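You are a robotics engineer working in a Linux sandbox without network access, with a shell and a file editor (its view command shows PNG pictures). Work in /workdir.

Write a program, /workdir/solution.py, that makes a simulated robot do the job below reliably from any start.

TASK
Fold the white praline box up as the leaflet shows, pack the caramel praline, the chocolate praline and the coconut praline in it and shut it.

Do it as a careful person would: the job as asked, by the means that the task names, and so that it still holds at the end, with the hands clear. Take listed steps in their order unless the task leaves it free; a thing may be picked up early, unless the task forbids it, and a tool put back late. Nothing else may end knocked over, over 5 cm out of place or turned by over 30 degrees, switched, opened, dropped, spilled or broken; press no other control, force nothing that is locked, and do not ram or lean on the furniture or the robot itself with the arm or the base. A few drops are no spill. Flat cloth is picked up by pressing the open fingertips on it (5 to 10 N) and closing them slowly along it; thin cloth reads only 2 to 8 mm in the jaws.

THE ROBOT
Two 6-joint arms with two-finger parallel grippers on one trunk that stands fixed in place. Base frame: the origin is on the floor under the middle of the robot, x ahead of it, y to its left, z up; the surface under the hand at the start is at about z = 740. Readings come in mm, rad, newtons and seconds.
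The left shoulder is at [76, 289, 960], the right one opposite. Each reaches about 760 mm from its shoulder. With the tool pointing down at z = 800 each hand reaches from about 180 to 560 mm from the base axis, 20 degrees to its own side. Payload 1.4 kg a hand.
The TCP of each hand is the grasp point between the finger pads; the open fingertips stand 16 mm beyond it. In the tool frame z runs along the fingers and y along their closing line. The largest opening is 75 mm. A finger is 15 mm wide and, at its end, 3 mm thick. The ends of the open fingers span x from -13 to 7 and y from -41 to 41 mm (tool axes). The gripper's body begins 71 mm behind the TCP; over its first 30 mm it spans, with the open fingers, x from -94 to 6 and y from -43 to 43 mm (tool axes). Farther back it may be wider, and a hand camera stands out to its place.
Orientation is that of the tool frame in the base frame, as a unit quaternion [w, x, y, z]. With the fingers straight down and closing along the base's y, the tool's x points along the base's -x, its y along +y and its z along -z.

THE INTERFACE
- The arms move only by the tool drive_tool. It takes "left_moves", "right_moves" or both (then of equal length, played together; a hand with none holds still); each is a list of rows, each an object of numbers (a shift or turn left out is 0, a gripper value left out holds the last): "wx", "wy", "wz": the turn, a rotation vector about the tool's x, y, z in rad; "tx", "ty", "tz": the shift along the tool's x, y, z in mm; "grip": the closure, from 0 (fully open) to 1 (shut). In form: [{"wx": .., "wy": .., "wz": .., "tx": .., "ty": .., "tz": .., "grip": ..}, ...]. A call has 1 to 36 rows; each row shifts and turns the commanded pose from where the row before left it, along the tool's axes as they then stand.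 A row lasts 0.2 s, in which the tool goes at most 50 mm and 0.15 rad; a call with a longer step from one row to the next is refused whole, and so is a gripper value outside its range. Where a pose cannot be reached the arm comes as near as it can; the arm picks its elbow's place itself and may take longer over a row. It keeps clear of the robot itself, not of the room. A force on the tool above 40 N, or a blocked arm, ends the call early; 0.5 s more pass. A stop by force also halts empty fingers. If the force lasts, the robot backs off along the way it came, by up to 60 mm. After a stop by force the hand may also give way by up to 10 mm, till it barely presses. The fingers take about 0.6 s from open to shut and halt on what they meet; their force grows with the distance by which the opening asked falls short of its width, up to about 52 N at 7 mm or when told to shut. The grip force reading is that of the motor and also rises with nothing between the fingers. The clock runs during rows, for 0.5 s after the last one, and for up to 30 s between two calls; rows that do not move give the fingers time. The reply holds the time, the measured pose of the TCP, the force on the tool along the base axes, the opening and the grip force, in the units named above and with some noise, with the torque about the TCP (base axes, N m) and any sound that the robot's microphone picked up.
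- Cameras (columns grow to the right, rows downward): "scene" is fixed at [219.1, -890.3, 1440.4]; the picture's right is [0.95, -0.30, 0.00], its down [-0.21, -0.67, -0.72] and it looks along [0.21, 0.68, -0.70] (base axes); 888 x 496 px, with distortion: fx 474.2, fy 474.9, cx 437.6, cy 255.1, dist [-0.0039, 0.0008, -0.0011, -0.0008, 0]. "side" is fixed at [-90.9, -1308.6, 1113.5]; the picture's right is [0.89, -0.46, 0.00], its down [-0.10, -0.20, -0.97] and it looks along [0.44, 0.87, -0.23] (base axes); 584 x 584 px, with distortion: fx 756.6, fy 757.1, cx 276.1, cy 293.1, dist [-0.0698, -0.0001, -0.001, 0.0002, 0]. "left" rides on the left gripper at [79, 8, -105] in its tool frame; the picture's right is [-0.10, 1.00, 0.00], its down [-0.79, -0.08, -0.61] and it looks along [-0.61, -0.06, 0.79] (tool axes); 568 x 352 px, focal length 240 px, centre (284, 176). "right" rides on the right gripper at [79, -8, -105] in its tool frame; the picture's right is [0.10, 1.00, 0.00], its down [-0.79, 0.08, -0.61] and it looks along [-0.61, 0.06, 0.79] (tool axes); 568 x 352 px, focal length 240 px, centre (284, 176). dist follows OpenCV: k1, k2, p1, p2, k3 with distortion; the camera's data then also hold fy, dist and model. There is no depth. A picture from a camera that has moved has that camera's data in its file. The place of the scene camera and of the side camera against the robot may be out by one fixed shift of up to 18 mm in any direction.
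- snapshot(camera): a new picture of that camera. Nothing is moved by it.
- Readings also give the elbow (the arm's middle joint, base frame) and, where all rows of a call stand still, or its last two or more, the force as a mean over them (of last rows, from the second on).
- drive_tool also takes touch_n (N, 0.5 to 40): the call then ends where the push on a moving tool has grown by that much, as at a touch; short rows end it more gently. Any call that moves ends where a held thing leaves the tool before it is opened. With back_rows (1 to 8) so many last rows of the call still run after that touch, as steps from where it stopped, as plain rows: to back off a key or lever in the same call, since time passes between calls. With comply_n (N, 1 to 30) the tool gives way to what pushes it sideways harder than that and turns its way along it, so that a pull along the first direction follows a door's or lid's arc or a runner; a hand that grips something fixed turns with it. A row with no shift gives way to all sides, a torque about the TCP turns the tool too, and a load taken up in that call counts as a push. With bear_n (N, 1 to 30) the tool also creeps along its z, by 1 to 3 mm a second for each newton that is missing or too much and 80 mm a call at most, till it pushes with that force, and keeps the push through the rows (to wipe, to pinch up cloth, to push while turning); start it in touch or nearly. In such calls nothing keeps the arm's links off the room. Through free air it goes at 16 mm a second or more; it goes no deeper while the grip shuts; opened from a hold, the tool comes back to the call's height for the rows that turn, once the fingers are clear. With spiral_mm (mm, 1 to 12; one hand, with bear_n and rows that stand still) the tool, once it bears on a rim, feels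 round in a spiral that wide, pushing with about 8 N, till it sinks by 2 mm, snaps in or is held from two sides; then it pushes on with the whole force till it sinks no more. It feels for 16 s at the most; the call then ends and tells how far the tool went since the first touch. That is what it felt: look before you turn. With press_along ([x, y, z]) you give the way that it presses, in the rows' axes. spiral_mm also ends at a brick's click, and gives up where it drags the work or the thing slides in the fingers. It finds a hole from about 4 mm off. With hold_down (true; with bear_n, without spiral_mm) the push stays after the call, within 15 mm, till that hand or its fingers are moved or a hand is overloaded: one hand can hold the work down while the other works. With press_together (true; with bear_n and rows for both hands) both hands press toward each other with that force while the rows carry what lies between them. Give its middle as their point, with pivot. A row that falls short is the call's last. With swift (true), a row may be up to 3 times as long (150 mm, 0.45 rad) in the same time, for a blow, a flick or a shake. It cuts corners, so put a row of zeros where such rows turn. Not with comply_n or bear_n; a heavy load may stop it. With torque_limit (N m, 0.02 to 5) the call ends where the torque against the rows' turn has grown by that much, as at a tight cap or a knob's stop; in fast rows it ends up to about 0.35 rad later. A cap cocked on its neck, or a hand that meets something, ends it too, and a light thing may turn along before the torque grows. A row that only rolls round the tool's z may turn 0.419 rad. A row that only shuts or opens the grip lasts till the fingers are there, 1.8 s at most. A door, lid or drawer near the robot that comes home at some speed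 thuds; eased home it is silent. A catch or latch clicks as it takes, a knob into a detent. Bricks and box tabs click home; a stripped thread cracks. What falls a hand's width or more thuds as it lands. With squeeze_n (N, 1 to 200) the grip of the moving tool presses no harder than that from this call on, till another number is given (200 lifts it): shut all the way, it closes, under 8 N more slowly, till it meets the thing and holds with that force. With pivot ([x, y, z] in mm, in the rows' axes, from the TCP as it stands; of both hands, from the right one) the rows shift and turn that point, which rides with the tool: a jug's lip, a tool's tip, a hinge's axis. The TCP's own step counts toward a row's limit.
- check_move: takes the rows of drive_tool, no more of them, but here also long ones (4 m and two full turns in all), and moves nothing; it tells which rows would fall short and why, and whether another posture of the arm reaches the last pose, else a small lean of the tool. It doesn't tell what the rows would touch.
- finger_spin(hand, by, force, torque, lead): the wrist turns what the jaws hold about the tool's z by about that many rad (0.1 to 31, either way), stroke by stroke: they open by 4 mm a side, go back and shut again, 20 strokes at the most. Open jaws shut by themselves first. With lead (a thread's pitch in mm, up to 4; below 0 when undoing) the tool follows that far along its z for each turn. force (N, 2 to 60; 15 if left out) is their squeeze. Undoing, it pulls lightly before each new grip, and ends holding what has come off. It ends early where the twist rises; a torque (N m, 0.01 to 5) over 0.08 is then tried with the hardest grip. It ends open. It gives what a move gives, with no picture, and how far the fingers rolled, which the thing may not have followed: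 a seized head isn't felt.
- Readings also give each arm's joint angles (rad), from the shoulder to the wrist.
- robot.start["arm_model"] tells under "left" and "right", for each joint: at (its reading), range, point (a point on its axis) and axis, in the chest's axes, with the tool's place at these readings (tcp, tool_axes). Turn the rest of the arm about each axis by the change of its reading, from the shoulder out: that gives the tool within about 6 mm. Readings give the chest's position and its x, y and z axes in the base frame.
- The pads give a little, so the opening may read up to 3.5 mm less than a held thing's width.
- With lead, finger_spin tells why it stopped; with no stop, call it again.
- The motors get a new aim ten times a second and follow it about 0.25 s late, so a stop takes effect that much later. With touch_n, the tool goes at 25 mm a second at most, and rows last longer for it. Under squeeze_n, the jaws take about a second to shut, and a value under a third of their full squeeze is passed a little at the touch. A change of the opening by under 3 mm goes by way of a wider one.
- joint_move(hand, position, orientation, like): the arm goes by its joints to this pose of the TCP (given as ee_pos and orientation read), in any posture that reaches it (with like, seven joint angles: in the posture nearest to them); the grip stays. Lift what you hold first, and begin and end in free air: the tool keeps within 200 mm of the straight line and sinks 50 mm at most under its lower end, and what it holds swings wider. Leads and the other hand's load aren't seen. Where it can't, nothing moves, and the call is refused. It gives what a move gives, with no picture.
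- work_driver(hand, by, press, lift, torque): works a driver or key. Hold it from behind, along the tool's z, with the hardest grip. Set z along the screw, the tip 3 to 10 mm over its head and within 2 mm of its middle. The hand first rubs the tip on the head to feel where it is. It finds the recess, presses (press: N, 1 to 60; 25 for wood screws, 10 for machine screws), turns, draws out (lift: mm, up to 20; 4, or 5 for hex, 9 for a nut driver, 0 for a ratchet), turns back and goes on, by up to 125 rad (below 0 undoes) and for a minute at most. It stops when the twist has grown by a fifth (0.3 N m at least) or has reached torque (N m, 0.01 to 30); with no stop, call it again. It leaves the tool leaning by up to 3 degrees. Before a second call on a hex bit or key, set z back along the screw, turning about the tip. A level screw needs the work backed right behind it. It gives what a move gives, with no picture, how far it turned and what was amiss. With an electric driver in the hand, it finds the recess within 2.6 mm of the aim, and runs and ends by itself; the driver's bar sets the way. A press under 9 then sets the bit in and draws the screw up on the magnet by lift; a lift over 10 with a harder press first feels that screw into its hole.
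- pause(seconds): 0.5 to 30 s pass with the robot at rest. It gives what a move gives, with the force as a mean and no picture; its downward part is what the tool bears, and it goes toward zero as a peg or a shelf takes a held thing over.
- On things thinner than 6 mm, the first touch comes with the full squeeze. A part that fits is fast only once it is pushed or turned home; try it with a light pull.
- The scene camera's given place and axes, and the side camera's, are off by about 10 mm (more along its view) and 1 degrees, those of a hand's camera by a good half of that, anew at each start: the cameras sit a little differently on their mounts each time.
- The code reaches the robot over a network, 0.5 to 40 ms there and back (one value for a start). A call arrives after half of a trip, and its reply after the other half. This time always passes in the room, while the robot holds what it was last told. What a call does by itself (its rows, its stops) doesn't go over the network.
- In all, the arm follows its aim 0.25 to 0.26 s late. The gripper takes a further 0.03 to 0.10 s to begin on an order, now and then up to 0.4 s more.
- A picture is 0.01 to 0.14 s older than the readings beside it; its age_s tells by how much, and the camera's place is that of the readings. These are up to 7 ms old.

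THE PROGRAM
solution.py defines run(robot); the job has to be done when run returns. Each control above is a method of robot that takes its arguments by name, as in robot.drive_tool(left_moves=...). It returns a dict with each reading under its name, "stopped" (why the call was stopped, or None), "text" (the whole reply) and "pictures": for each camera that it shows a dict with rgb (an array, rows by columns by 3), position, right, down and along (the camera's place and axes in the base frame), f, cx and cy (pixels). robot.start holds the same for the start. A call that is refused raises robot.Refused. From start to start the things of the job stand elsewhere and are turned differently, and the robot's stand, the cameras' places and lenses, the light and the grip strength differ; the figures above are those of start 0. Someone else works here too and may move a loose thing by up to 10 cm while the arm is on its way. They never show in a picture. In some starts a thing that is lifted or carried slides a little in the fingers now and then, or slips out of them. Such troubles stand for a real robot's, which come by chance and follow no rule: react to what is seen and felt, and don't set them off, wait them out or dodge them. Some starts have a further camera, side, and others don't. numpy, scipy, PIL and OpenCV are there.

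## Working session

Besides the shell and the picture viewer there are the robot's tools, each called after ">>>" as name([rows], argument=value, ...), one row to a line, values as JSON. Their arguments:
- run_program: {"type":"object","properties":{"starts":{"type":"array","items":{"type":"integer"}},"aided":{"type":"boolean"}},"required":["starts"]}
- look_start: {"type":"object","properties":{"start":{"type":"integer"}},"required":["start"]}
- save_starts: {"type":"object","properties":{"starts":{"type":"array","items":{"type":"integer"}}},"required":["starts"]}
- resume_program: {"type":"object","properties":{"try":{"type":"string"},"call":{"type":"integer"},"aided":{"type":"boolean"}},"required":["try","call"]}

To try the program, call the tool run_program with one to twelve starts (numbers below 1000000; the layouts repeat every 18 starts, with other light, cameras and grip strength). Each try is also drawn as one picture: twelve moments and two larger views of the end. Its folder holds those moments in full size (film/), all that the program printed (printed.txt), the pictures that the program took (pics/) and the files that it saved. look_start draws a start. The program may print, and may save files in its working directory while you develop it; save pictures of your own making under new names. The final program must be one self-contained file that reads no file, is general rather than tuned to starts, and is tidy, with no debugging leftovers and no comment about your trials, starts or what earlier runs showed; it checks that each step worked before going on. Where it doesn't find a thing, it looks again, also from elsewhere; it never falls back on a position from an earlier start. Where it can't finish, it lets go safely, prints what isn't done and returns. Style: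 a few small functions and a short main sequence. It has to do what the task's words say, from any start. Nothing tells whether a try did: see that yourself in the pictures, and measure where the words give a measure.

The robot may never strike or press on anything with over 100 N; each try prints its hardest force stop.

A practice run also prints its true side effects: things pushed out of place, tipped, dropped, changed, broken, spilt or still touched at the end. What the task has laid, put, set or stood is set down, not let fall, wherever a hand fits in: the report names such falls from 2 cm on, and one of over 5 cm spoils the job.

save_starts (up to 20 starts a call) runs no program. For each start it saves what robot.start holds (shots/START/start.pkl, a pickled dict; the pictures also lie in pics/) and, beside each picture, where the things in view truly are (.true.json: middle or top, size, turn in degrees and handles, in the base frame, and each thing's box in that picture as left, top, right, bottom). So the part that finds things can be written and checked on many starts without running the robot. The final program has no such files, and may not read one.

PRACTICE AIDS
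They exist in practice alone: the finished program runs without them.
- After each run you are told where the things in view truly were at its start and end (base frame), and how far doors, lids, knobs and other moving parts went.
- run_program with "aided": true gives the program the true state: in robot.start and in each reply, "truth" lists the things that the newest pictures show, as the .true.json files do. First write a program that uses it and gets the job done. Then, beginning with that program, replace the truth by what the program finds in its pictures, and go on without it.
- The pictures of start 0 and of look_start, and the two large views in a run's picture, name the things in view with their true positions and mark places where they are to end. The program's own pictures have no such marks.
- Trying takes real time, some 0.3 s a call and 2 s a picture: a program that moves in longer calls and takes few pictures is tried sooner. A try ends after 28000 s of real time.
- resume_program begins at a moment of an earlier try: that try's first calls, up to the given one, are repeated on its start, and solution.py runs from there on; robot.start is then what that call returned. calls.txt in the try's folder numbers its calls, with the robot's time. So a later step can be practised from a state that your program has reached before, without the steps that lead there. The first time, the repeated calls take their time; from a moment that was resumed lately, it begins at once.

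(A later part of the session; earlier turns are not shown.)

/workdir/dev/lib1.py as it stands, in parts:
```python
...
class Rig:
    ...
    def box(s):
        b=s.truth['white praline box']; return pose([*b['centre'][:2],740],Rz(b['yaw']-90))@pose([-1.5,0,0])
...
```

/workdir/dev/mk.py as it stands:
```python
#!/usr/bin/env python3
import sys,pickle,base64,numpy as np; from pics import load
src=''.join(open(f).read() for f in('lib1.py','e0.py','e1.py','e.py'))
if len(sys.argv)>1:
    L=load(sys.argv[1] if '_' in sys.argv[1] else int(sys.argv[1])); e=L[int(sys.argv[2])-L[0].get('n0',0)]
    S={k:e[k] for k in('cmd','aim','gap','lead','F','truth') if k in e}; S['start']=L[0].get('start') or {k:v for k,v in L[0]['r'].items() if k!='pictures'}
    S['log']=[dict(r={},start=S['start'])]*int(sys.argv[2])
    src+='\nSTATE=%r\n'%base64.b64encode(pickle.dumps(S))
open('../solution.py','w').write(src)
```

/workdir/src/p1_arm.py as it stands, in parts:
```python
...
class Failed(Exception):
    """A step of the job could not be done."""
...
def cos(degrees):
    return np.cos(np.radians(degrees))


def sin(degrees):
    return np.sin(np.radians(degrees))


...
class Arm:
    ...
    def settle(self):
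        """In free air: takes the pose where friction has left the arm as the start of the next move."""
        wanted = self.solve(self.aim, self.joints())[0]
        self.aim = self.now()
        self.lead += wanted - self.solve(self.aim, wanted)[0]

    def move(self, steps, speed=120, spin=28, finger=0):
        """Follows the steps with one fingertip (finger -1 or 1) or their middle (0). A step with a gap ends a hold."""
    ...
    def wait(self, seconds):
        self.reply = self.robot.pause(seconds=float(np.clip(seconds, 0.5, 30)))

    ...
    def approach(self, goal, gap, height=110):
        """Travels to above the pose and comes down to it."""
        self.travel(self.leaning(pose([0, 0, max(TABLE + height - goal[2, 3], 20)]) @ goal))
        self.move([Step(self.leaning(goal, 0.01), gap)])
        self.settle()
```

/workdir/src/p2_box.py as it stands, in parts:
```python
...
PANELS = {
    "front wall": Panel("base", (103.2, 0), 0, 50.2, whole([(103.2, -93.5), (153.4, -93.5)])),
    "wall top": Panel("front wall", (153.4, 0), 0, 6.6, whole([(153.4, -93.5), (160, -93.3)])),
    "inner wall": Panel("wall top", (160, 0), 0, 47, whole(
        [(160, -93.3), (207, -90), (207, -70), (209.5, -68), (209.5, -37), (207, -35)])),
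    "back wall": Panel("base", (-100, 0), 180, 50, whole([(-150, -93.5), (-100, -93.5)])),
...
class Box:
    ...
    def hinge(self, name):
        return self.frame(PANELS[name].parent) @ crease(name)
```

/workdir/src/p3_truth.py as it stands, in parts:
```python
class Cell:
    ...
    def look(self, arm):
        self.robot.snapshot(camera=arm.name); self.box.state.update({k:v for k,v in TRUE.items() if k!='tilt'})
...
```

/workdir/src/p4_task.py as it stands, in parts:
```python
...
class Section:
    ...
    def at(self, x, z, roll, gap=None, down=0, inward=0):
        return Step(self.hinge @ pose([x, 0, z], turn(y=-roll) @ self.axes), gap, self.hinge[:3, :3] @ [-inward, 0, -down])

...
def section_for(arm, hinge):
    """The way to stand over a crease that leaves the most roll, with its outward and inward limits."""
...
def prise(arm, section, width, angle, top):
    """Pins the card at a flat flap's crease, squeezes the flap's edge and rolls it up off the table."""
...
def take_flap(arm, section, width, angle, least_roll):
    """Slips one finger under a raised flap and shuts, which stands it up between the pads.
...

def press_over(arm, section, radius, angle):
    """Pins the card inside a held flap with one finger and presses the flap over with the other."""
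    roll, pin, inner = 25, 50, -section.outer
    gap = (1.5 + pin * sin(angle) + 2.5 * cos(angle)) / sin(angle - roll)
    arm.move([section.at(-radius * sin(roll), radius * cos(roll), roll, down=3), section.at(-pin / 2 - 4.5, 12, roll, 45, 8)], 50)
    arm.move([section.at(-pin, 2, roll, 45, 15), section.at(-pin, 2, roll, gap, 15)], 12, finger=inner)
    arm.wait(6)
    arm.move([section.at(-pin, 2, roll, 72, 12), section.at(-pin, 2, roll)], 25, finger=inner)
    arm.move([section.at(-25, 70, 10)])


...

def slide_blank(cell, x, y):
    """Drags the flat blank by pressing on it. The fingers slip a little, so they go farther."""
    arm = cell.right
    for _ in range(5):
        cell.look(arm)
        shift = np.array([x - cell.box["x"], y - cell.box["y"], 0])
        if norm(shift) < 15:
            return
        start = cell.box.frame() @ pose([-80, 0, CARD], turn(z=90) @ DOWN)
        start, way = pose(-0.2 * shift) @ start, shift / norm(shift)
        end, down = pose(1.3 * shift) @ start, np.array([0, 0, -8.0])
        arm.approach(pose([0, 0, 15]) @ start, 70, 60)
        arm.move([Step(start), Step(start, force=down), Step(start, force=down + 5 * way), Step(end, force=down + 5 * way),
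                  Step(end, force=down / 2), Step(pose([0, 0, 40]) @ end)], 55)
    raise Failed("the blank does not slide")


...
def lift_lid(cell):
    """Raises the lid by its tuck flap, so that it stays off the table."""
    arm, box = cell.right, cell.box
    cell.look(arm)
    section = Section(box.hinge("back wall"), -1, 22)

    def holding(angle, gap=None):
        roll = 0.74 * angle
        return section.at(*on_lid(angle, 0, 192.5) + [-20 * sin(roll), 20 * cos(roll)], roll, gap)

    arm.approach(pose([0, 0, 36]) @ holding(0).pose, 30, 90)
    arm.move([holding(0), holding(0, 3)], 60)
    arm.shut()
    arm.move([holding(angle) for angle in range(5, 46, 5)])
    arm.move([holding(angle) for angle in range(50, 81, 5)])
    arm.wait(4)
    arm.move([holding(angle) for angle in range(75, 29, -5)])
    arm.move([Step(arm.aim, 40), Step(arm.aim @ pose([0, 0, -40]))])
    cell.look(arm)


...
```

```bash
cd /workdir/src && cat main.py dev.py mk.py fake.py scratch.py out.sh pics.py
```

```text
def hold_side(cell):
    R,box=cell.right,cell.box
    best=[]
    for outer in(1,):
        for lean in(-30,30):
            s=Section(box.hinge('near side')@pose([0,50,0]),outer,lean); P=s.at(0,25,0).pose
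            if (inv(box.frame())@P)[0,2]>0: best.append((R.solve(P)[1],outer,lean,s,R.reaches(P)))
    say([(round(b[0],2),)+b[1:3]+b[4:] for b in best]); s=max(best,key=lambda b:b[0])[3]
    R.approach(s.at(8,62,0).pose,40,90); R.move([s.at(6,25,0),s.at(0,25,0,3)],50); R.shut(); R.move([s.at(-1,25,3,down=14)])
def press_top(cell):
    L,R,box=cell.left,cell.right,cell.box
    cell.look(R)
    spot=box.frame()@pose([98,-74,55],turn(12,-15)@turn(z=150)@DOWN)
    R.approach(pose([0,0,15])@spot,0,100); R.move([Step(spot),Step(spot,force=np.array([0,0,-14.]))],40)
    for f in(14,22,27):
        R.move([Step(spot,force=np.array([0,0,-1.*f]))])
        L.move([Step(L.aim@pose([0,-4,0]),17)],20,finger=1); L.wait(2); L.shut(12,1); L.wait(1)
    L.shut()
    R.move([Step(spot),Step(pose([0,0,30])@spot)]); L.move([Step(L.aim,40)]); L.withdraw(90); cell.look(L)
def main(cell):
    L,R,box=cell.left,cell.right,cell.box
    def ears(side,names):
        hold_down(L,carry(box.frame(),[188,66*side,CARD]),box["heading"]+5+25*side,35,11)
        for n in names: fold_ear(cell,n,150)
        release(L)
    stages=[lambda:(park(L),slide_blank(cell,405,-190)),lambda:fold_flap(cell,'far side',70,47),lambda:fold_flap(cell,'near side',70,47),
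      lambda:(shift_box(cell,400,-195,90),ck(),ears(1,['far front ear','far back ear'])),lambda:(ears(-1,['near front ear','near back ear']),park(L)),lambda:lift_inner_wall(cell),
      lambda:(hold_side(cell),raise_front(cell)),lambda:(R.move([Section(box.hinge('near side')@pose([0,50,0]),1,-30).at(0.5,25,-1,down=14)]),roll_over(cell)),lambda:pinch_home(cell),
      lambda:(fold_flap(cell,'far wing',91),ck(),fold_flap(cell,'near wing',91),ck(),fold_flap(cell,'tuck flap',99)),
      lambda:(hold_front(cell),lift_lid(cell)),lambda:shut_lid(cell)]
    for k in range(FIRST,min(LAST+1,len(stages))): stages[k](); ck(f'stage {k} done')

# ---------------------------------------------------------------- DEV
import pickle, base64, sys, traceback, time
STATE=None
SHORT={'near side':'NS','far side':'FS','near front ear':'NF','far front ear':'FF','near back ear':'NB','far back ear':'FB','front wall':'FW','wall top':'WT','inner wall':'IW','back wall':'BW','lid':'LID','near wing':'NW','far wing':'FG','tuck flap':'TF'}
def tname(n): return n.replace('white praline box ','').replace('right','near').replace('left','far').replace('lid wing','wing').replace('lid flap','tuck flap')
OUT=[]; LOG=[]; TRUE={}; THINGS={}; CK={}; CELL=[]; OLD=[v+'0' for v in SHORT.values()]
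def say(*a): OUT.append(' '.join(map(str,a)))
def f3(v): return ','.join(str(round(float(x))) for x in v)
def changes():
    now=['%.0f,%.0f'%(TRUE.get('x',0),TRUE.get('y',0)),'h%.0f'%TRUE.get('heading',0),'t%.0f'%TRUE.get('tilt',0)]+[f"{v}{round(TRUE[k])}" for k,v in SHORT.items() if k in TRUE]
    s=' '.join(x for x in now if x not in OLD); OLD[:]=now; return s
def note(r):
    for t in r.get('truth',[]):
        n=tname(t['name']); THINGS[n]=t
        if n in SHORT: TRUE[n]=t['now']
        if n=='white praline box':
            h=(t['yaw']-90)%360; TRUE.update(x=t['centre'][0]-1.5*cos(h),y=t['centre'][1]-1.5*sin(h),heading=h,tilt=t['tilt'])
class Spy:
    def __init__(s,robot): s.r=robot; s.start=robot.start; s.Refused=robot.Refused; s.n=0
    def __getattr__(s,name):
        def call(**k):
            st=[f for f in traceback.extract_stack() if f.name not in('call','drive','move','run','main','<module>','<lambda>') and 'solution' in f.filename]
            tag='/'.join(f.name[:9] for f in st[-2:] if f.name not in('travel',) or 1)
            s.n+=1
            try: r=getattr(s.r,name)(**k)
            except s.r.Refused as e: say(s.n,tag,'REFUSED',str(e)[:200]); raise
            note(r); e=dict(n=s.n,name=name,tag=tag,r={a:b for a,b in r.items() if a!='text'},true=dict(TRUE)); LOG.append(e)
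            h=k.get('hand') or ('left' if 'left_moves' in k else 'right' if 'right_moves' in k else None)
            ex=[l for l in r.get('text','').split('\n') if l and not l.startswith(('left_','right_','chest','clock','left joints','right joints','stops so'))] if name!='snapshot' else []
            if h and CELL:
                a=getattr(CELL[0],h); a.reply=r; B=turn(z=TRUE.get('heading',CELL[0].box['heading'])); now=a.now(); e['cmd']=a.command; e['h']=h
                say(s.n,tag,h[0],*(('e',f3(B.T@(now[:3,3]-a.aim[:3,3])),'F',f3(B.T@r[h+'_force'])) if name=='drive_tool' else ()),'g%.0f'%a.opening()+('/%.0f'%r[h+'_gripper_force'] if a.squeeze else ''),'|',changes(),*ex)
            else:
                c=changes()
                if c or ex: say(s.n,name[:5],k.get('seconds',''),'|',c,*ex)
            return r
        return call
def dump(cell): return pickle.dumps(dict(arms={h:{k:v for k,v in getattr(cell,h).__dict__.items() if k not in('robot','reply')} for h in('left','right')},box=cell.box.__dict__,cell={k:v for k,v in cell.__dict__.items() if k not in('robot','left','right','box')},TRUE=TRUE,THINGS=THINGS,n=cell.robot.n))
def ck(name=''):
    c=CELL[0]; CK[c.robot.n]=dump(c); say('== ck',c.robot.n,name,'t=%.0f'%max(c.left.reply['clock'],c.right.reply['clock']),'cpu %.0f'%time.process_time())
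def run(robot):
    spy=Spy(robot)
    try:
        if STATE:
            S=pickle.loads(base64.b64decode(STATE)); cell=Cell.__new__(Cell); cell.robot=spy; cell.box=Box(); cell.box.__dict__.update(S['box']); cell.__dict__.update(S['cell']); TRUE.update(S['TRUE']); THINGS.update(S['THINGS']); spy.n=S['n']
            for h in('left','right'):
                a=Arm.__new__(Arm); a.__dict__.update(S['arms'][h],robot=spy,reply=robot.start); setattr(cell,h,a)
        else: cell=Cell(spy)
        note(robot.start); changes(); LOG.append(dict(n=spy.n,name='start',tag='',r=robot.start,true=dict(TRUE))); CELL.append(cell); main(cell)
    except Exception: say('EXC',traceback.format_exc().split('\n')[-2],[f"{f.name}:{f.lineno}" for f in traceback.extract_tb(sys.exc_info()[2])])
    finally:
        if CELL: ck('end')
        pickle.dump(LOG,open('log.pkl','wb')); pickle.dump(CK,open('ck.pkl','wb')); open('out.txt','w').write('\n'.join(OUT)+'\n')
def park(arm): s=1 if arm.name=='left' else -1; arm.travel(pose([330,s*330+(0 if s>0 else -120),TABLE+190],turn(z=180)@DOWN))
#!/usr/bin/env python3
import sys,pickle,base64,os,glob
os.chdir('/workdir/src')
def rundir(k):
    ds=sorted(glob.glob('/workdir/runs/*'),key=lambda d:(int(os.path.basename(d).split('_')[0]),d))
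    return [d for d in ds if d.endswith(k)][0] if '_' in k else ds[int(k)] if int(k)<0 else [d for d in ds if int(os.path.basename(d).split('_')[0])==int(k)][0]
def source(): return ''.join(open(f).read() for f in('p1_arm.py','p2_box.py',os.environ.get('V',open('vis.txt').read().strip()),'p4_task.py','dev.py','main.py'))
if __name__=='__main__':
    src=source()+'\nFIRST,LAST=%s,%s\n'%(os.environ.get('A',0),os.environ.get('B',99))
    if len(sys.argv)>2: src+='\nSTATE=%r\n'%base64.b64encode(pickle.load(open(rundir(sys.argv[1])+'/ck.pkl','rb'))[int(sys.argv[2])])
    open('../solution.py','w').write(src)
# dry run: perfect arm, scripted truth
import sys,pickle,os,numpy as np
G={}; exec(compile(open('/workdir/solution.py').read(),'solution.py','exec'),G); globals().update({k:G[k] for k in('pose','rotation','Arm','FINGERTIP','Rotation')})
st=pickle.load(open('/workdir/shots/13/start.pkl','rb'))
from scipy.spatial.distance import cdist
def grid(x,y,z): return [[a,b,c] for a in np.linspace(*x) for b in np.linspace(*y) for c in np.linspace(*z)]
HAND=np.array(grid((-94,6,6),(-55,55,6),(-90,-120,2))+[[-44+36*np.cos(t),36*np.sin(t),z] for t in np.arange(0,6.28,.52) for z in range(-140,-281,-28)]+grid((60,100,3),(-22,22,3),(-105,-150,3))+grid((-45,6,3),(-40,40,3),(-45,-45,1))+grid((0,0,1),(-25,25,3),(0,0,1)))
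CL={}
class Fake:
    Refused=RuntimeError
    def __init__(s):
        s.start=st; s.r=dict(st,text='',stopped=None); s.r.pop('pictures'); s.A={h:Arm(s,h) for h in('left','right')}; s.t=0
        if G['STATE']:
            S=pickle.loads(G['base64'].b64decode(G['STATE']))
            for h,a in s.A.items(): s.set(h,S['arms'][h]['command'])
            s.start=dict(s.r)
        else: G['TRUE'].update(x=405,y=-170,heading=90)
    def set(s,h,C):
        a=s.A[h]; a.command=C; q,m=a.solve(C,np.array(s.r[h+'_joint angles'])[G['JOINTS']])
        if m<0: q,m=a.solve(C)
        D=cdist(*[G['carry'](b.command,HAND) for b in s.A.values()]); k=len(G['CK']); i,j=np.unravel_index(D.argmin(),D.shape)
        if G["CELL"] and D.min()<CL.get(k,[90])[0]: CL[k]=(round(D.min()),G['CELL'][0].robot.n if G['CELL'] else 0,HAND[i].round(),HAND[j].round())
        if m<0: G['say']('CMD out of reach',h,C[:3,3].round(),np.degrees(q).round())
        else: s.r[h+'_joint angles']=list(np.insert(q,2,0))
    def drive_tool(s,**k):
        import traceback; fn=[f.name for f in traceback.extract_stack()]
        for h,a in s.A.items():
            for r in k.get(h+'_moves',[]):
                t=[r.get(a,0) for a in('tx','ty','tz')]; w=[r.get(a,0) for a in('wx','wy','wz')]; assert np.linalg.norm(t)<=50 and np.linalg.norm(w)<=.15
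                s.set(h,a.command@np.linalg.inv(FINGERTIP)@pose(t,rotation(w))@FINGERTIP); s.r['clock']+=.2
                if 'grip' in r: s.r[h+'_opening']=max(75*(1-r['grip']),48 if 'prise' in fn or 'pick' in fn else 3)
        s.r['clock']+=.5; return dict(s.r)
    def joint_move(s,hand,position,orientation,like):
        s.r[hand+'_joint angles']=like; s.set(hand,pose(position,Rotation.from_quat(np.roll(orientation,-1)).as_matrix())@FINGERTIP); s.r['clock']+=2.5; return dict(s.r)
    def pause(s,seconds): s.r['clock']+=seconds; return dict(s.r)
    def snapshot(s,camera):
        f=sys._getframe()
        while f:
            if f.f_code.co_name in('fold_flap','lift_inner_wall'): n=f.f_locals.get('name','inner wall'); G['TRUE'][n]={None:0,0:18,18:32,32:99,99:99}[G['TRUE'].get(n) if G['TRUE'].get(n) in(0,18,32,99) and n in s.__dict__ else None]; s.__dict__[n]=1
            if f.f_code.co_name in('shift_box','slide_blank') and f.f_locals['_']: G['TRUE'].update({k:f.f_locals[k] for k in('x','y','heading') if k in f.f_locals})
            f=f.f_back
        return dict(pictures={camera:None})
os.chdir('/tmp'); G['run'](Fake()); os.system('grep -E "CMD|EXC|== ck" out.txt | head -20')

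print('clearance',CL)
import pickle,numpy as np
from mk import source
G={}; exec(source(),G); globals().update(G)
from scipy.spatial.distance import cdist
def grid(x,y,z): return [[a,b,c] for a in np.linspace(*x) for b in np.linspace(*y) for c in np.linspace(*z)]
HAND=np.array(grid((-94,6,6),(-55,55,6),(-90,-120,2))+[[-44+36*np.cos(t),36*np.sin(t),z] for t in np.arange(0,6.28,.52) for z in range(-140,-281,-28)]+grid((60,100,3),(-22,22,3),(-105,-150,3))+grid((-45,6,3),(-40,40,3),(-45,-45,1))+grid((0,0,1),(-25,25,3),(0,0,1)))
class Rb: start=pickle.load(open('/workdir/shots/13/start.pkl','rb'))
L,R=Arm(Rb,'left'),Arm(Rb,'right'); box=Box(); box.state.update(x=402,y=-195,heading=90)
def clear(a,b): return cdist(carry(a,HAND),carry(b,HAND)).min()
def cmd(arm,P,f): q=arm.solve(P)[0]; return arm.order(q,np.array([0,0,-1.*f]))
#!/bin/bash
for x in $(ls -d /workdir/runs/* | sort -V | tail -${2:-1}); do echo $x; grep -E "${1:-.}" $x/out.txt | grep -v -E 'travel [lr] g[0-9]* \| $|(approach|withdraw) [lr] .*\| $'; tail -5 $x/printed.txt; done; date
#!/usr/bin/env python3
import sys,pickle,cv2,numpy as np,os; from mk import rundir
def load(k): return pickle.load(open(rundir(str(k))+"/log.pkl","rb"))
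def mont(ims,cols,name='a'):
    h=max(i.shape[0] for i in ims); w=max(i.shape[1] for i in ims)
    ims=[np.pad(i,((0,h-i.shape[0]),(0,w-i.shape[1]),(0,0))) for i in ims]
    while len(ims)%cols: ims.append(ims[0]*0)
    cv2.imwrite(f'/workdir/view/{name}.png',np.vstack([np.hstack(ims[k:k+cols]) for k in range(0,len(ims),cols)]))
if __name__=='__main__':
    cv2.imwrite('/workdir/view/a.png',np.zeros((8,8,3),np.uint8))
    L=load(sys.argv[1]); cols,w=int(sys.argv[2]),int(sys.argv[3]); ims=[]
    for a in sys.argv[4:] or ['1-9999']:
        a,_,c=a.partition(':'); lo,_,hi=a.partition('-')
        for e in L:
            if not int(lo)<=e['n']<=int(hi or lo): continue
            for n,p in (e['r'].get('pictures') or {}).items():
                if os.environ.get('C') and n not in os.environ['C']: continue
                im=p['rgb'][...,::-1]
                if c: k=[int(x) for x in c.split(',')]; im=im[k[1]:k[3],k[0]:k[2]]
                s=w/im.shape[1]; im=cv2.resize(im,(w,int(im.shape[0]*s)),interpolation=cv2.INTER_CUBIC if s>1 else cv2.INTER_AREA)
                im=(255*(im/255.)**float(os.environ.get('G',0.85))).astype(np.uint8)
                cv2.putText(im,f"{e['n']} {n}",(4,14),0,0.5,(0,160,0),1); ims.append(im)
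    mont(ims,cols)
```

```bash
cd /workdir/src && A=9 B=9 ./mk.py 49 269 && python3 fake.py; cat /workdir/runs/049_start13/out.txt | tail -15
```

```text
== ck 295  t=51 cpu 2
== ck 321  t=103 cpu 2
== ck 347 stage 9 done t=155 cpu 3
== ck 347 end t=155 cpu 3
clearance {}
285 shut_lid r e -8,3,7 F -5,2,3 g0 | 406,-172 h99 t30 BW20 LID117 NW51
286 shut_lid l e 23,13,-9 F -3,-3,-4 g30 | 378,-137 h97 t18 NS91 WT80 BW24 NW48 FG52
287 park/travel l g30 | 407,-34 h86 t0 FS91 BW9 LID89 NW63 FG64
== ck 288  t=623 cpu 3
289 shut_lid r e 2,2,0 F 0,-1,3 g0 | BW10 LID96
290 shut_lid r e 3,3,0 F -4,4,3 g0 | LID105
291 shut_lid r e 3,4,1 F 0,-2,3 g0 | 408,-18 TF86
292 shut_lid r e 3,3,2 F -1,-1,3 g0 | 409,-3 BW8 LID104
293 shut_lid r e 0,7,-9 F -1,-2,3 g0 | 409,8 LID106
294 pause 5.0 | 409,9
295 shut_lid/release r e 2,8,-8 F -3,6,-2 g0 | 409,13 BW10 LID103
296 release/withdraw r e 5,1,3 F -1,0,-3 g0 | 410,28 h91 LID90
297 pause 5.0 | 410,29 NS90
== ck 298 stage 11 done t=641 cpu 3
== ck 298 end t=641 cpu 3
```

>>> resume_program(try="049_start13", call=269, aided=true)

```text
start 13: the program ran to its end; ended at 726 s after 73 calls; force stops 0; side effects: treat box lid is still touched; picture: runs/053_start13/film.png
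truly, at the start (base frame, mm): white praline box middle [404.0, -51.0, 741.0], turned 179.0 degrees; caramel praline middle [478.0, 294.0, 758.0], turned -86.0 degrees; white praline box inside top [404.0, -53.0, 743.0], turned 179.0 degrees; chocolate praline middle [398.0, 289.0, 758.0], turned -46.0 degrees; coconut praline middle [318.0, 283.0, 758.0], turned -6.0 degrees; white praline box right side middle [283.0, -50.0, 741.0], turned to 0.0 degrees (shut 90.0, open 0.0); praline board middle [398.0, 289.0, 745.0], turned 94.0 degrees; white praline box right front ear middle [284.0, 78.0, 741.0], turned to -0.0 degrees (shut 90.0, open 0.0); white praline box right back ear middle [281.0, -176.0, 741.0], turned to 0.0 degrees (shut 90.0, open 0.0); white praline box inner wall middle [406.0, 132.0, 741.0], turned to 0.0 degrees (shut 90.0, open 0.0); white praline box front wall middle [405.0, 76.0, 741.0], turned to -0.0 degrees (shut 90.0, open 0.0); white praline box wall top middle [406.0, 104.0, 741.0], turned to -0.0 degrees (shut 90.0, open 0.0); white praline box back wall middle [403.0, -178.0, 741.0], turned to -0.0 degrees (shut 90.0, open 0.0); white praline box left side middle [526.0, -52.0, 741.0], turned to 0.0 degrees (shut 90.0, open 0.0); white praline box right lid wing middle [290.0, -301.0, 741.0], turned to 0.0 degrees (shut 90.0, open 0.0); white praline box left front ear middle [527.0, 75.0, 741.0], turned to -0.0 degrees (shut 90.0, open 0.0)
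truly, at the end (base frame, mm): white praline box middle [322.0, -149.0, 742.0], turned 145.0 degrees; caramel praline middle [478.0, 294.0, 758.0], turned -86.0 degrees; white praline box inside top [321.0, -151.0, 743.0], turned 145.0 degrees; chocolate praline middle [398.0, 289.0, 758.0], turned -46.0 degrees; coconut praline middle [318.0, 283.0, 758.0], turned -6.0 degrees; white praline box left lid wing middle [257.0, -411.0, 761.0], turned to 79.6 degrees (shut 90.0, open 0.0); white praline box lid middle [180.0, -353.0, 741.0], turned to 0.0 degrees (shut 90.0, open 0.0); white praline box left back ear middle [321.0, -270.0, 767.0], turned to 86.7 degrees (shut 90.0, open 0.0); white praline box back wall middle [249.0, -253.0, 741.0], turned to -0.0 degrees (shut 90.0, open 0.0); white praline box lid flap middle [124.0, -434.0, 762.0], turned to 86.2 degrees (shut 90.0, open 0.0); white praline box right lid wing middle [99.0, -301.0, 761.0], turned to 78.0 degrees (shut 90.0, open 0.0); white praline box right back ear middle [208.0, -192.0, 767.0], turned to 86.8 degrees (shut 90.0, open 0.0); praline board middle [398.0, 289.0, 745.0], turned 94.0 degrees; white praline box left side middle [401.0, -204.0, 767.0], turned to 89.6 degrees (shut 90.0, open 0.0); white praline box right side middle [242.0, -94.0, 767.0], turned to 88.6 degrees (shut 90.0, open 0.0); white praline box inner wall middle [376.0, -71.0, 768.0], turned to 99.9 degrees (shut 90.0, open 0.0)
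truly, parts that move: white praline box right side turns from 90 (shut) to 0 (open) degrees: 0 at the start, 0 to 88.7 on the way, 88.6 at the end; white praline box right front ear turns from 90 (shut) to 0 (open) degrees: -0 at the start, -0 to -0 on the way, -0 at the end; white praline box right back ear turns from 90 (shut) to 0 (open) degrees: 0 at the start, 0 to 87 on the way, 86.8 at the end; white praline box inner wall turns from 90 (shut) to 0 (open) degrees: 0 at the start, 0 to 99.9 on the way, 99.9 at the end; white praline box front wall turns from 90 (shut) to 0 (open) degrees: -0 at the start, -0 to -0 on the way, -0 at the end; white praline box wall top turns from 90 (shut) to 0 (open) degrees: -0 at the start, -0 to 79.1 on the way, 79.1 at the end; white praline box back wall turns from 90 (shut) to 0 (open) degrees: -0 at the start, -0.1 to -0 on the way, -0 at the end; white praline box left side turns from 90 (shut) to 0 (open) degrees: 0 at the start, 0 to 89.7 on the way, 89.6 at the end
```

```bash
cd /workdir/src && ./out.sh
```

```text
/workdir/runs/053_start13
273 fold_flap/take_flap r e 0,1,-1 F 0,3,2 g16 | 
274 fold_flap/take_flap r e 1,0,-3 F 1,7,8 g2 | TF86
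275 take_flap/shut r e 0,1,-2 F 0,4,7 g2/58 | 
276 fold_flap/press_ove r e 4,-8,1 F 0,-6,4 g45 | 383,-201 h85 FG80
277 fold_flap/press_ove r e 6,-7,-1 F 0,-5,9 g26 | 380,-201 FG96
279 fold_flap/press_ove r e 4,-10,3 F 0,1,-1 g71 | FG80
280 fold_flap/press_ove r e 0,-1,0 F -1,2,-1 g71 | h84
284 fold_flap/take_flap r e -1,1,-1 F -1,-5,1 g16 | 
285 fold_flap/take_flap r e -1,1,-4 F 1,-3,6 g2 | 379,-201
286 take_flap/shut r e -1,2,-4 F 1,1,8 g2/58 | FG79
287 fold_flap/press_ove r e 3,-10,2 F -1,-6,2 g44 | 371,-196 h81 FG80
288 fold_flap/press_ove r e 6,-7,-1 F 1,-6,8 g24 | 370,-194 h80 FG100
290 fold_flap/press_ove r e 3,-10,3 F 1,3,1 g72 | 369,-195 FG80
291 fold_flap/press_ove r e 0,0,-2 F 0,2,0 g72 | 
295 fold_flap/take_flap r e -2,1,-1 F 1,-2,3 g16 | 
296 fold_flap/take_flap r e -1,2,-3 F 0,3,8 g2 | 368,-194 FG79
297 take_flap/shut r e -1,2,-3 F 0,2,7 g2/58 | 
298 fold_flap/press_ove r e 4,-7,1 F 1,-7,2 g45 | 361,-187 h75 FG80
299 fold_flap/press_ove r e 7,-5,0 F 0,-4,8 g21 | 360,-185 h74 FG96
301 fold_flap/press_ove r e 5,-9,3 F 1,-1,0 g72 | 359,-185 FG80
302 fold_flap/press_ove r e 0,-1,-1 F -1,3,-2 g72 | 
306 fold_flap/take_flap r e -1,2,-1 F 0,1,1 g16 | 
307 fold_flap/take_flap r e -1,4,-5 F 1,4,6 g2 | 357,-184 FG79
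308 take_flap/shut r e -1,4,-5 F 0,3,7 g2/58 | 
309 fold_flap/press_ove r e 3,-6,2 F -1,-5,1 g44 | 349,-177 h70 FG80
310 fold_flap/press_ove r e 5,-6,0 F 2,-3,10 g18 | 348,-175 h69 FG103
312 fold_flap/press_ove r e 5,-10,3 F 0,2,2 g72 | 347,-175 FG80
313 fold_flap/press_ove r e -1,0,0 F 0,-1,-4 g72 | 
317 fold_flap/take_flap r e 3,1,-2 F 0,0,4 g16 | 
318 fold_flap/take_flap r e 4,1,-2 F -2,-1,7 g2 | 347,-174 FG79
319 take_flap/shut r e 4,1,-3 F -1,2,7 g2/58 | 
320 fold_flap/press_ove r e 3,-5,2 F 0,-5,1 g45 | 339,-168 h65 FG80
321 fold_flap/press_ove r e 2,-4,-1 F -1,-3,10 g13 | 336,-167 h64 FG112
323 fold_flap/press_ove r e 2,-8,3 F 2,-2,-3 g72 | 336,-166 FG80
324 fold_flap/press_ove r e 1,1,-1 F 0,2,-3 g72 | 
328 fold_flap/take_flap r e 3,2,-2 F -1,-3,1 g17 | 
329 fold_flap/take_flap r e 3,3,-3 F -1,0,8 g2 | 335,-165 FG79
330 take_flap/shut r e 3,3,-3 F -1,1,7 g2/58 | 
331 fold_flap/press_ove r e 3,-4,2 F -1,-5,1 g44 | 329,-159 h60 FG80
332 fold_flap/press_ove r e 3,-5,0 F 0,-2,10 g8 | 329,-157 h59 FG117
334 fold_flap/press_ove r e 2,-9,4 F 0,-2,-6 g72 | FG80
335 fold_flap/press_ove r e 2,-9,4 F 0,4,-3 g72 | 
339 fold_flap/take_flap r e 3,3,-2 F -1,-1,3 g16 | 
340 fold_flap/take_flap r e 4,3,-4 F -2,0,8 g2 | 328,-156 h58 FG79
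341 take_flap/shut r e 4,3,-4 F -1,0,7 g2/58 | 
342 fold_flap/press_ove r e 2,-8,2 F 0,-4,2 g46 | 321,-150 h55 FG80 right hand out of reach, approached as far as the arm can: row 10 (row 10: the arm would meet the robot's body; short by 7.0 mm and 0.017 rad)
EXC <run_path>.Stopped: the right arm was stopped: out of reach ['run:704', 'main:740', '<lambda>:738', 'fold_flap:428', 'press_over:409', 'move:203', 'drive:219']
== ck 342 end t=726 cpu 2
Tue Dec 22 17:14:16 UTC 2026
```

```bash
cd /workdir/src && python3 - <<'E'
s=open('p4_task.py').read()
a=s.index('def press_over'); b=s.index('def slide_blank')
s=s[:a]+'''def press_over(arm, section, angle):
    """Pins the card inside a raised flap with one finger and presses the flap over with the other."""
    roll, pin, inner = 25, 40, -section.outer
    gap = (1.5 + pin * sin(angle) + 2.5 * cos(angle)) / sin(angle - roll)
    arm.move([section.at(-pin, 12, 3, 75)], 50, finger=inner)
    arm.settle()
    arm.move([section.at(-pin, 2, 3), section.at(-pin, 2, 3, down=15)], 30, finger=inner)
    arm.move([section.at(-pin, 2, roll, 36, 15), section.at(-pin, 2, roll, gap, 18)], 8, 12, inner)
    arm.wait(6)
    arm.move([section.at(-pin, 2, roll - 10, 65, 12), section.at(-pin, 2, roll - 10)], 20, finger=inner)
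    arm.move([section.at(-10, 70, 5)])


def fold_flap(cell, name, wanted):
    """Folds a flap that lies on the table far over, so that it springs back to the wanted angle."""
    arm, width, over = cell.right, PANELS[name].width, (wanted + 1.5) / 0.6
    for _ in range(3):
        cell.look(arm)
        angle = cell.box[name]
        if angle > wanted - 2.5:
            return
        section, least, most = section_for(arm, cell.box.hinge(name))
        if angle < 24:
            prise(arm, section, width, angle, most)
            continue
        if angle < 55:
            _, radius = take_flap(arm, section, width, angle, least)
            arm.move([section.at(-radius * sin(15), radius * cos(15), 15, down=8)])
            arm.wait(3)
            arm.move([section.at(0, radius, 0, down=3), section.at(0, radius, 0, 75)])
        else:
            arm.approach(section.at(0, 55, 3).pose, 75, 75)
        press_over(arm, section, over)
        over += 4
    raise Failed(f"the {name} does not stay up")


'''+s[b:]
open('p4_task.py','w').write(s)
s=open('main.py').read().replace(",70,47)",",89)")
open('main.py','w').write(s)
E
sed -i 's/{None:0,0:18,18:32,32:99,99:99}/{None:18,0:18,18:32,32:99,99:99}/' fake.py
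A=9 B=9 ./mk.py 49 269 && python3 fake.py
```

```text
== ck 292  t=45 cpu 1
== ck 315  t=91 cpu 2
== ck 338 stage 9 done t=137 cpu 2
== ck 338 end t=137 cpu 2
clearance {}
```

>>> resume_program(try="049_start13", call=269, aided=true)

```text
start 13: the program ran to its end; ended at 650 s after 27 calls; force stops 0; side effects: none; picture: runs/054_start13/film.png
truly, at the start (base frame, mm): white praline box middle [404.0, -51.0, 741.0], turned 179.0 degrees; caramel praline middle [478.0, 294.0, 758.0], turned -86.0 degrees; white praline box inside top [404.0, -53.0, 743.0], turned 179.0 degrees; chocolate praline middle [398.0, 289.0, 758.0], turned -46.0 degrees; coconut praline middle [318.0, 283.0, 758.0], turned -6.0 degrees; white praline box right side middle [283.0, -50.0, 741.0], turned to 0.0 degrees (shut 90.0, open 0.0); praline board middle [398.0, 289.0, 745.0], turned 94.0 degrees; white praline box right front ear middle [284.0, 78.0, 741.0], turned to -0.0 degrees (shut 90.0, open 0.0); white praline box right back ear middle [281.0, -176.0, 741.0], turned to 0.0 degrees (shut 90.0, open 0.0); white praline box inner wall middle [406.0, 132.0, 741.0], turned to 0.0 degrees (shut 90.0, open 0.0); white praline box front wall middle [405.0, 76.0, 741.0], turned to -0.0 degrees (shut 90.0, open 0.0); white praline box wall top middle [406.0, 104.0, 741.0], turned to -0.0 degrees (shut 90.0, open 0.0); white praline box back wall middle [403.0, -178.0, 741.0], turned to -0.0 degrees (shut 90.0, open 0.0); white praline box left side middle [526.0, -52.0, 741.0], turned to 0.0 degrees (shut 90.0, open 0.0); white praline box right lid wing middle [290.0, -301.0, 741.0], turned to 0.0 degrees (shut 90.0, open 0.0); white praline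 box left front ear middle [527.0, 75.0, 741.0], turned to -0.0 degrees (shut 90.0, open 0.0)
truly, at the end (base frame, mm): white praline box middle [394.0, -200.0, 742.0], turned 176.0 degrees; caramel praline middle [478.0, 294.0, 758.0], turned -86.0 degrees; white praline box inside top [394.0, -202.0, 743.0], turned 176.0 degrees; chocolate praline middle [398.0, 289.0, 758.0], turned -46.0 degrees; coconut praline middle [318.0, 283.0, 758.0], turned -6.0 degrees; white praline box left lid wing middle [470.0, -458.0, 761.0], turned to 88.1 degrees (shut 90.0, open 0.0); white praline box lid middle [378.0, -448.0, 741.0], turned to 0.1 degrees (shut 90.0, open 0.0); white praline box lid flap middle [371.0, -546.0, 762.0], turned to 86.4 degrees (shut 90.0, open 0.0); white praline box left back ear middle [456.0, -304.0, 767.0], turned to 86.8 degrees (shut 90.0, open 0.0); white praline box back wall middle [386.0, -327.0, 742.0], turned to -0.1 degrees (shut 90.0, open 0.0); white praline box right lid wing middle [282.0, -445.0, 761.0], turned to 78.3 degrees (shut 90.0, open 0.0); praline board middle [398.0, 289.0, 745.0], turned 94.0 degrees; white praline box right back ear middle [319.0, -295.0, 767.0], turned to 87.0 degrees (shut 90.0, open 0.0); white praline box left side middle [491.0, -207.0, 767.0], turned to 89.7 degrees (shut 90.0, open 0.0); blue dish cloth middle [631.0, -672.0, 759.0], its own corners [[521.0, -718.0, 746.0], [615.0, -635.0, 741.0], [754.0, -600.0, 741.0], [629.0, -726.0, 741.0]], 34% lying open; white praline box right side middle [297.0, -194.0, 767.0], turned to 88.7 degrees (shut 90.0, open 0.0)
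truly, parts that move: white praline box right side turns from 90 (shut) to 0 (open) degrees: 0 at the start, 0 to 88.7 on the way, 88.7 at the end; white praline box right front ear turns from 90 (shut) to 0 (open) degrees: -0 at the start, -0 to -0 on the way, -0 at the end; white praline box right back ear turns from 90 (shut) to 0 (open) degrees: 0 at the start, 0 to 87 on the way, 87 at the end; white praline box inner wall turns from 90 (shut) to 0 (open) degrees: 0 at the start, 0 to 0 on the way, 0 at the end; white praline box front wall turns from 90 (shut) to 0 (open) degrees: -0 at the start, -0 to -0 on the way, -0 at the end; white praline box wall top turns from 90 (shut) to 0 (open) degrees: -0 at the start, -0 to -0 on the way, -0 at the end; white praline box back wall turns from 90 (shut) to 0 (open) degrees: -0 at the start, -0.1 to -0 on the way, -0.1 at the end; white praline box left side turns from 90 (shut) to 0 (open) degrees: 0 at the start, 0 to 89.7 on the way, 89.7 at the end
```

```bash
cd /workdir/src && ./out.sh
```

```text
/workdir/runs/054_start13
273 fold_flap/press_ove r e 3,0,-2 F -1,-4,1 g74 | 
274 fold_flap/press_ove r e -1,3,-3 F 3,3,18 g74 | TF86
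275 fold_flap/press_ove r e 1,0,-2 F 1,-1,15 g21 | 394,-205 FG144
277 fold_flap/press_ove r e 0,-4,1 F 0,3,2 g65 | FG85
278 fold_flap/press_ove r e -1,-1,-1 F 0,2,0 g66 | 
282 fold_flap/press_ove r e -1,2,-1 F 0,-1,3 g75 | 
283 fold_flap/press_ove r e 1,3,-3 F 1,4,18 g75 | 
284 fold_flap/press_ove r e 3,1,-2 F 0,-2,15 g20 | 394,-203 h87 FG140
286 fold_flap/press_ove r e 2,-1,1 F 1,7,2 g65 | FG85
287 fold_flap/press_ove r e 1,2,-2 F 2,10,0 g65 | 
291 fold_flap/press_ove r e 0,2,-2 F 0,-1,3 g75 | 
292 fold_flap/press_ove r e 2,0,-2 F -1,-1,16 g75 | 
293 fold_flap/press_ove r e 2,-2,-1 F 1,-2,13 g18 | 394,-201 h86 FG148
295 fold_flap/press_ove r e 1,-4,1 F 0,4,0 g65 | FG88
296 fold_flap/press_ove r e 0,1,-2 F 0,6,0 g65 | 
EXC <run_path>.Failed: the far wing does not stay up ['run:713', 'main:749', '<lambda>:747', 'fold_flap:439']
== ck 296 end t=650 cpu 1
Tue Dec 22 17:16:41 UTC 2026
```

```bash
cd /workdir/src && python3 - <<'E'
s=open('p4_task.py').read()
a=s.index('def press_over'); b=s.index('def slide_blank')
s=s[:a]+'''def press_over(arm, section, angle):
    """Pins the card inside an upright flap with one finger and presses the flap over with the other."""
    roll, radius, inner = 27, 35, -section.outer
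    gap = radius * sin(angle) / sin(roll)
    pin = radius * cos(angle) - gap * cos(roll)
    arm.move([section.at(pin, 12, 5, 75)], 50, finger=inner)
    arm.settle()
    arm.move([section.at(pin, 2, 5), section.at(pin, 2, 5, down=15)], 30, finger=inner)
    arm.move([section.at(pin, 2, roll, 45, 15), section.at(pin, 2, roll, gap, 18)], 8, 12, inner)
    arm.wait(6)
    arm.move([section.at(pin, 2, roll, gap + 25, 12), section.at(pin, 2, 15, 70, 6), section.at(pin, 2, 15)], 15, finger=inner)
    arm.move([section.at(-15, 70, 5)])


def fold_flap(cell, name, wanted):
    """Folds a flap that lies on the table far over, so that it springs back to the wanted angle."""
    arm, width, over = cell.right, PANELS[name].width, (wanted + 3) / 0.6
    for _ in range(3):
        cell.look(arm)
        angle = cell.box[name]
        if angle > wanted - 4:
            return
        section, least, most = section_for(arm, cell.box.hinge(name))
        if angle < 24:
            prise(arm, section, width, angle, most)
            continue
        if angle < 70:
            _, radius = take_flap(arm, section, width, angle, least)
            arm.move([section.at(-radius * sin(roll), radius * cos(roll), roll, down=10) for roll in (12, 24, 36)])
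            arm.wait(3)
            arm.move([section.at(0, radius, 0, down=3), section.at(0, radius, 0, 30)])
        else:
            arm.approach(section.at(-10, 55, 5).pose, 75, 75)
        press_over(arm, section, min(over, 172))
        over += 5
    raise Failed(f"the {name} does not stay up")


'''+s[b:]
s=s.replace("range(50, 81, 5)","range(50, 71, 5)").replace("range(75, 29, -5)","range(65, 24, -5)")
open('p4_task.py','w').write(s)
s=open('main.py').read().replace(",89)",",93)").replace(",91)",",95)").replace("flap',99)","flap',100)")
open('main.py','w').write(s)
E
A=9 B=10 ./mk.py 49 269 && python3 fake.py
```

```text
== ck 292  t=48 cpu 1
== ck 315  t=96 cpu 2
== ck 338 stage 9 done t=144 cpu 2
== ck 354 stage 10 done t=169 cpu 2
== ck 354 end t=169 cpu 2
clearance {3: (74, 350, array([ -63.,  -31., -280.]), array([ -44.,   36., -224.]))}
```

>>> resume_program(try="049_start13", call=269, aided=true)

```text
start 13: the program ran to its end; ended at 678 s after 46 calls; force stops 0; side effects: treat box front is still touched; treat box inner is still touched; picture: runs/055_start13/film.png
truly, at the start (base frame, mm): white praline box middle [404.0, -51.0, 741.0], turned 179.0 degrees; caramel praline middle [478.0, 294.0, 758.0], turned -86.0 degrees; white praline box inside top [404.0, -53.0, 743.0], turned 179.0 degrees; chocolate praline middle [398.0, 289.0, 758.0], turned -46.0 degrees; coconut praline middle [318.0, 283.0, 758.0], turned -6.0 degrees; white praline box right side middle [283.0, -50.0, 741.0], turned to 0.0 degrees (shut 90.0, open 0.0); praline board middle [398.0, 289.0, 745.0], turned 94.0 degrees; white praline box right front ear middle [284.0, 78.0, 741.0], turned to -0.0 degrees (shut 90.0, open 0.0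); white praline box right back ear middle [281.0, -176.0, 741.0], turned to 0.0 degrees (shut 90.0, open 0.0); white praline box inner wall middle [406.0, 132.0, 741.0], turned to 0.0 degrees (shut 90.0, open 0.0); white praline box front wall middle [405.0, 76.0, 741.0], turned to -0.0 degrees (shut 90.0, open 0.0); white praline box wall top middle [406.0, 104.0, 741.0], turned to -0.0 degrees (shut 90.0, open 0.0); white praline box back wall middle [403.0, -178.0, 741.0], turned to -0.0 degrees (shut 90.0, open 0.0); white praline box left side middle [526.0, -52.0, 741.0], turned to 0.0 degrees (shut 90.0, open 0.0); white praline box right lid wing middle [290.0, -301.0, 741.0], turned to 0.0 degrees (shut 90.0, open 0.0); white praline box left front ear middle [527.0, 75.0, 741.0], turned to -0.0 degrees (shut 90.0, open 0.0)
truly, at the end (base frame, mm): white praline box middle [394.0, -201.0, 742.0], turned 178.0 degrees; caramel praline middle [478.0, 294.0, 758.0], turned -86.0 degrees; white praline box inside top [394.0, -202.0, 743.0], turned 178.0 degrees; chocolate praline middle [398.0, 289.0, 758.0], turned -46.0 degrees; coconut praline middle [318.0, 283.0, 758.0], turned -6.0 degrees; white praline box inner wall middle [397.0, -106.0, 768.0], turned to 101.1 degrees (shut 90.0, open 0.0); white praline box wall top middle [397.0, -102.0, 792.0], turned to 79.3 degrees (shut 90.0, open 0.0); white praline box front wall middle [397.0, -99.0, 767.0], turned to 89.6 degrees (shut 90.0, open 0.0); white praline box lid flap middle [384.0, -525.0, 847.0], turned to 83.4 degrees (shut 90.0, open 0.0); white praline box left front ear middle [465.0, -105.0, 767.0], turned to 89.6 degrees (shut 90.0, open 0.0); white praline box right side middle [297.0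, -198.0, 767.0], turned to 88.8 degrees (shut 90.0, open 0.0); white praline box lid middle [386.0, -440.0, 793.0], turned to -1.2 degrees (shut 90.0, open 0.0); white praline box right lid wing middle [295.0, -433.0, 813.0], turned to 91.6 degrees (shut 90.0, open 0.0); white praline box left lid wing middle [478.0, -439.0, 813.0], turned to 92.6 degrees (shut 90.0, open 0.0); white praline box left side middle [491.0, -204.0, 767.0], turned to 89.7 degrees (shut 90.0, open 0.0); white praline box right back ear middle [322.0, -298.0, 767.0], turned to 87.1 degrees (shut 90.0, open 0.0)
truly, parts that move: white praline box right side turns from 90 (shut) to 0 (open) degrees: 0 at the start, 0 to 88.8 on the way, 88.8 at the end; white praline box right front ear turns from 90 (shut) to 0 (open) degrees: -0 at the start, -0 to 90 on the way, 89.6 at the end; white praline box right back ear turns from 90 (shut) to 0 (open) degrees: 0 at the start, 0 to 87.1 on the way, 87.1 at the end; white praline box inner wall turns from 90 (shut) to 0 (open) degrees: 0 at the start, 0 to 101.1 on the way, 101.1 at the end; white praline box front wall turns from 90 (shut) to 0 (open) degrees: -0 at the start, -0 to 90.5 on the way, 89.6 at the end; white praline box wall top turns from 90 (shut) to 0 (open) degrees: -0 at the start, -0 to 79.5 on the way, 79.3 at the end; white praline box back wall turns from 90 (shut) to 0 (open) degrees: -0 at the start, -0.1 to -0 on the way, -0 at the end; white praline box left side turns from 90 (shut) to 0 (open) degrees: 0 at the start, 0 to 89.7 on the way, 89.7 at the end
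```

```bash
cd /workdir/src && ./out.sh
```

```text
/workdir/runs/055_start13
273 fold_flap/press_ove r e 1,1,-2 F 0,-1,3 g74 | 
274 fold_flap/press_ove r e 1,4,-3 F 1,-1,18 g74 | TF86
275 fold_flap/press_ove r e 2,0,-1 F 1,0,15 g22 | 393,-204 FG156
277 fold_flap/press_ove r e 1,-1,1 F 2,7,2 g70 | FG93
278 fold_flap/press_ove r e 0,-1,1 F 1,6,0 g70 | 
== ck 279  t=609 cpu 1
283 fold_flap/press_ove r e 1,3,-2 F 0,1,3 g75 | 
284 fold_flap/press_ove r e -3,1,-1 F 2,3,18 g75 | 
285 fold_flap/press_ove r e -2,8,-2 F -3,-1,16 g22 | 393,-205 NW155
287 fold_flap/press_ove r e 1,7,2 F -2,-3,0 g70 | 393,-204 NW92
288 fold_flap/press_ove r e 4,1,-2 F -4,-7,-3 g70 | 
== ck 289  t=630 cpu 1
293 fold_flap/press_ove r e -2,3,-1 F -1,-2,1 g75 | 
294 fold_flap/press_ove r e 1,-3,-3 F 0,2,16 g74 | 
295 fold_flap/press_ove r e -7,-2,-1 F -1,-1,18 g12 | 393,-205 TF164
297 fold_flap/press_ove r e -3,2,2 F 3,8,2 g70 | 393,-202 TF98
298 fold_flap/press_ove r e 1,1,0 F 1,1,-4 g70 | 
== ck 299 stage 9 done t=651 cpu 1
302 hold_fron l e -2,3,-4 F -2,-2,2 g10 | 393,-201
303 hold_fron/shut l e -1,4,-5 F 5,2,1 g9/57 | IW101
304 hold_fron l e -1,4,-6 F -3,-4,7 g9/57 | 
308 lift_lid r e 0,1,-3 F 4,4,3 g3 | TF90
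309 lift_lid/shut r e 0,1,-3 F 2,3,2 g2/58 | 
310 lift_lid r e -2,-1,0 F -2,-6,-1 g2/58 | 394,-201 t1 WT80 LID14 TF76
311 lift_lid r e 1,0,2 F -1,1,-1 g2/58 | 394,-202 LID13 TF69
312 pause 4.0 | LID12
313 lift_lid r e -1,-1,0 F 3,8,-1 g2/58 | t0 WT79 LID0 TF83
314 lift_lid r e 1,0,0 F -2,-2,-3 g40 | LID-1
== ck 315 stage 10 done t=678 cpu 1
== ck 315 end t=678 cpu 1
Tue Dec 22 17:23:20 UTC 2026
```

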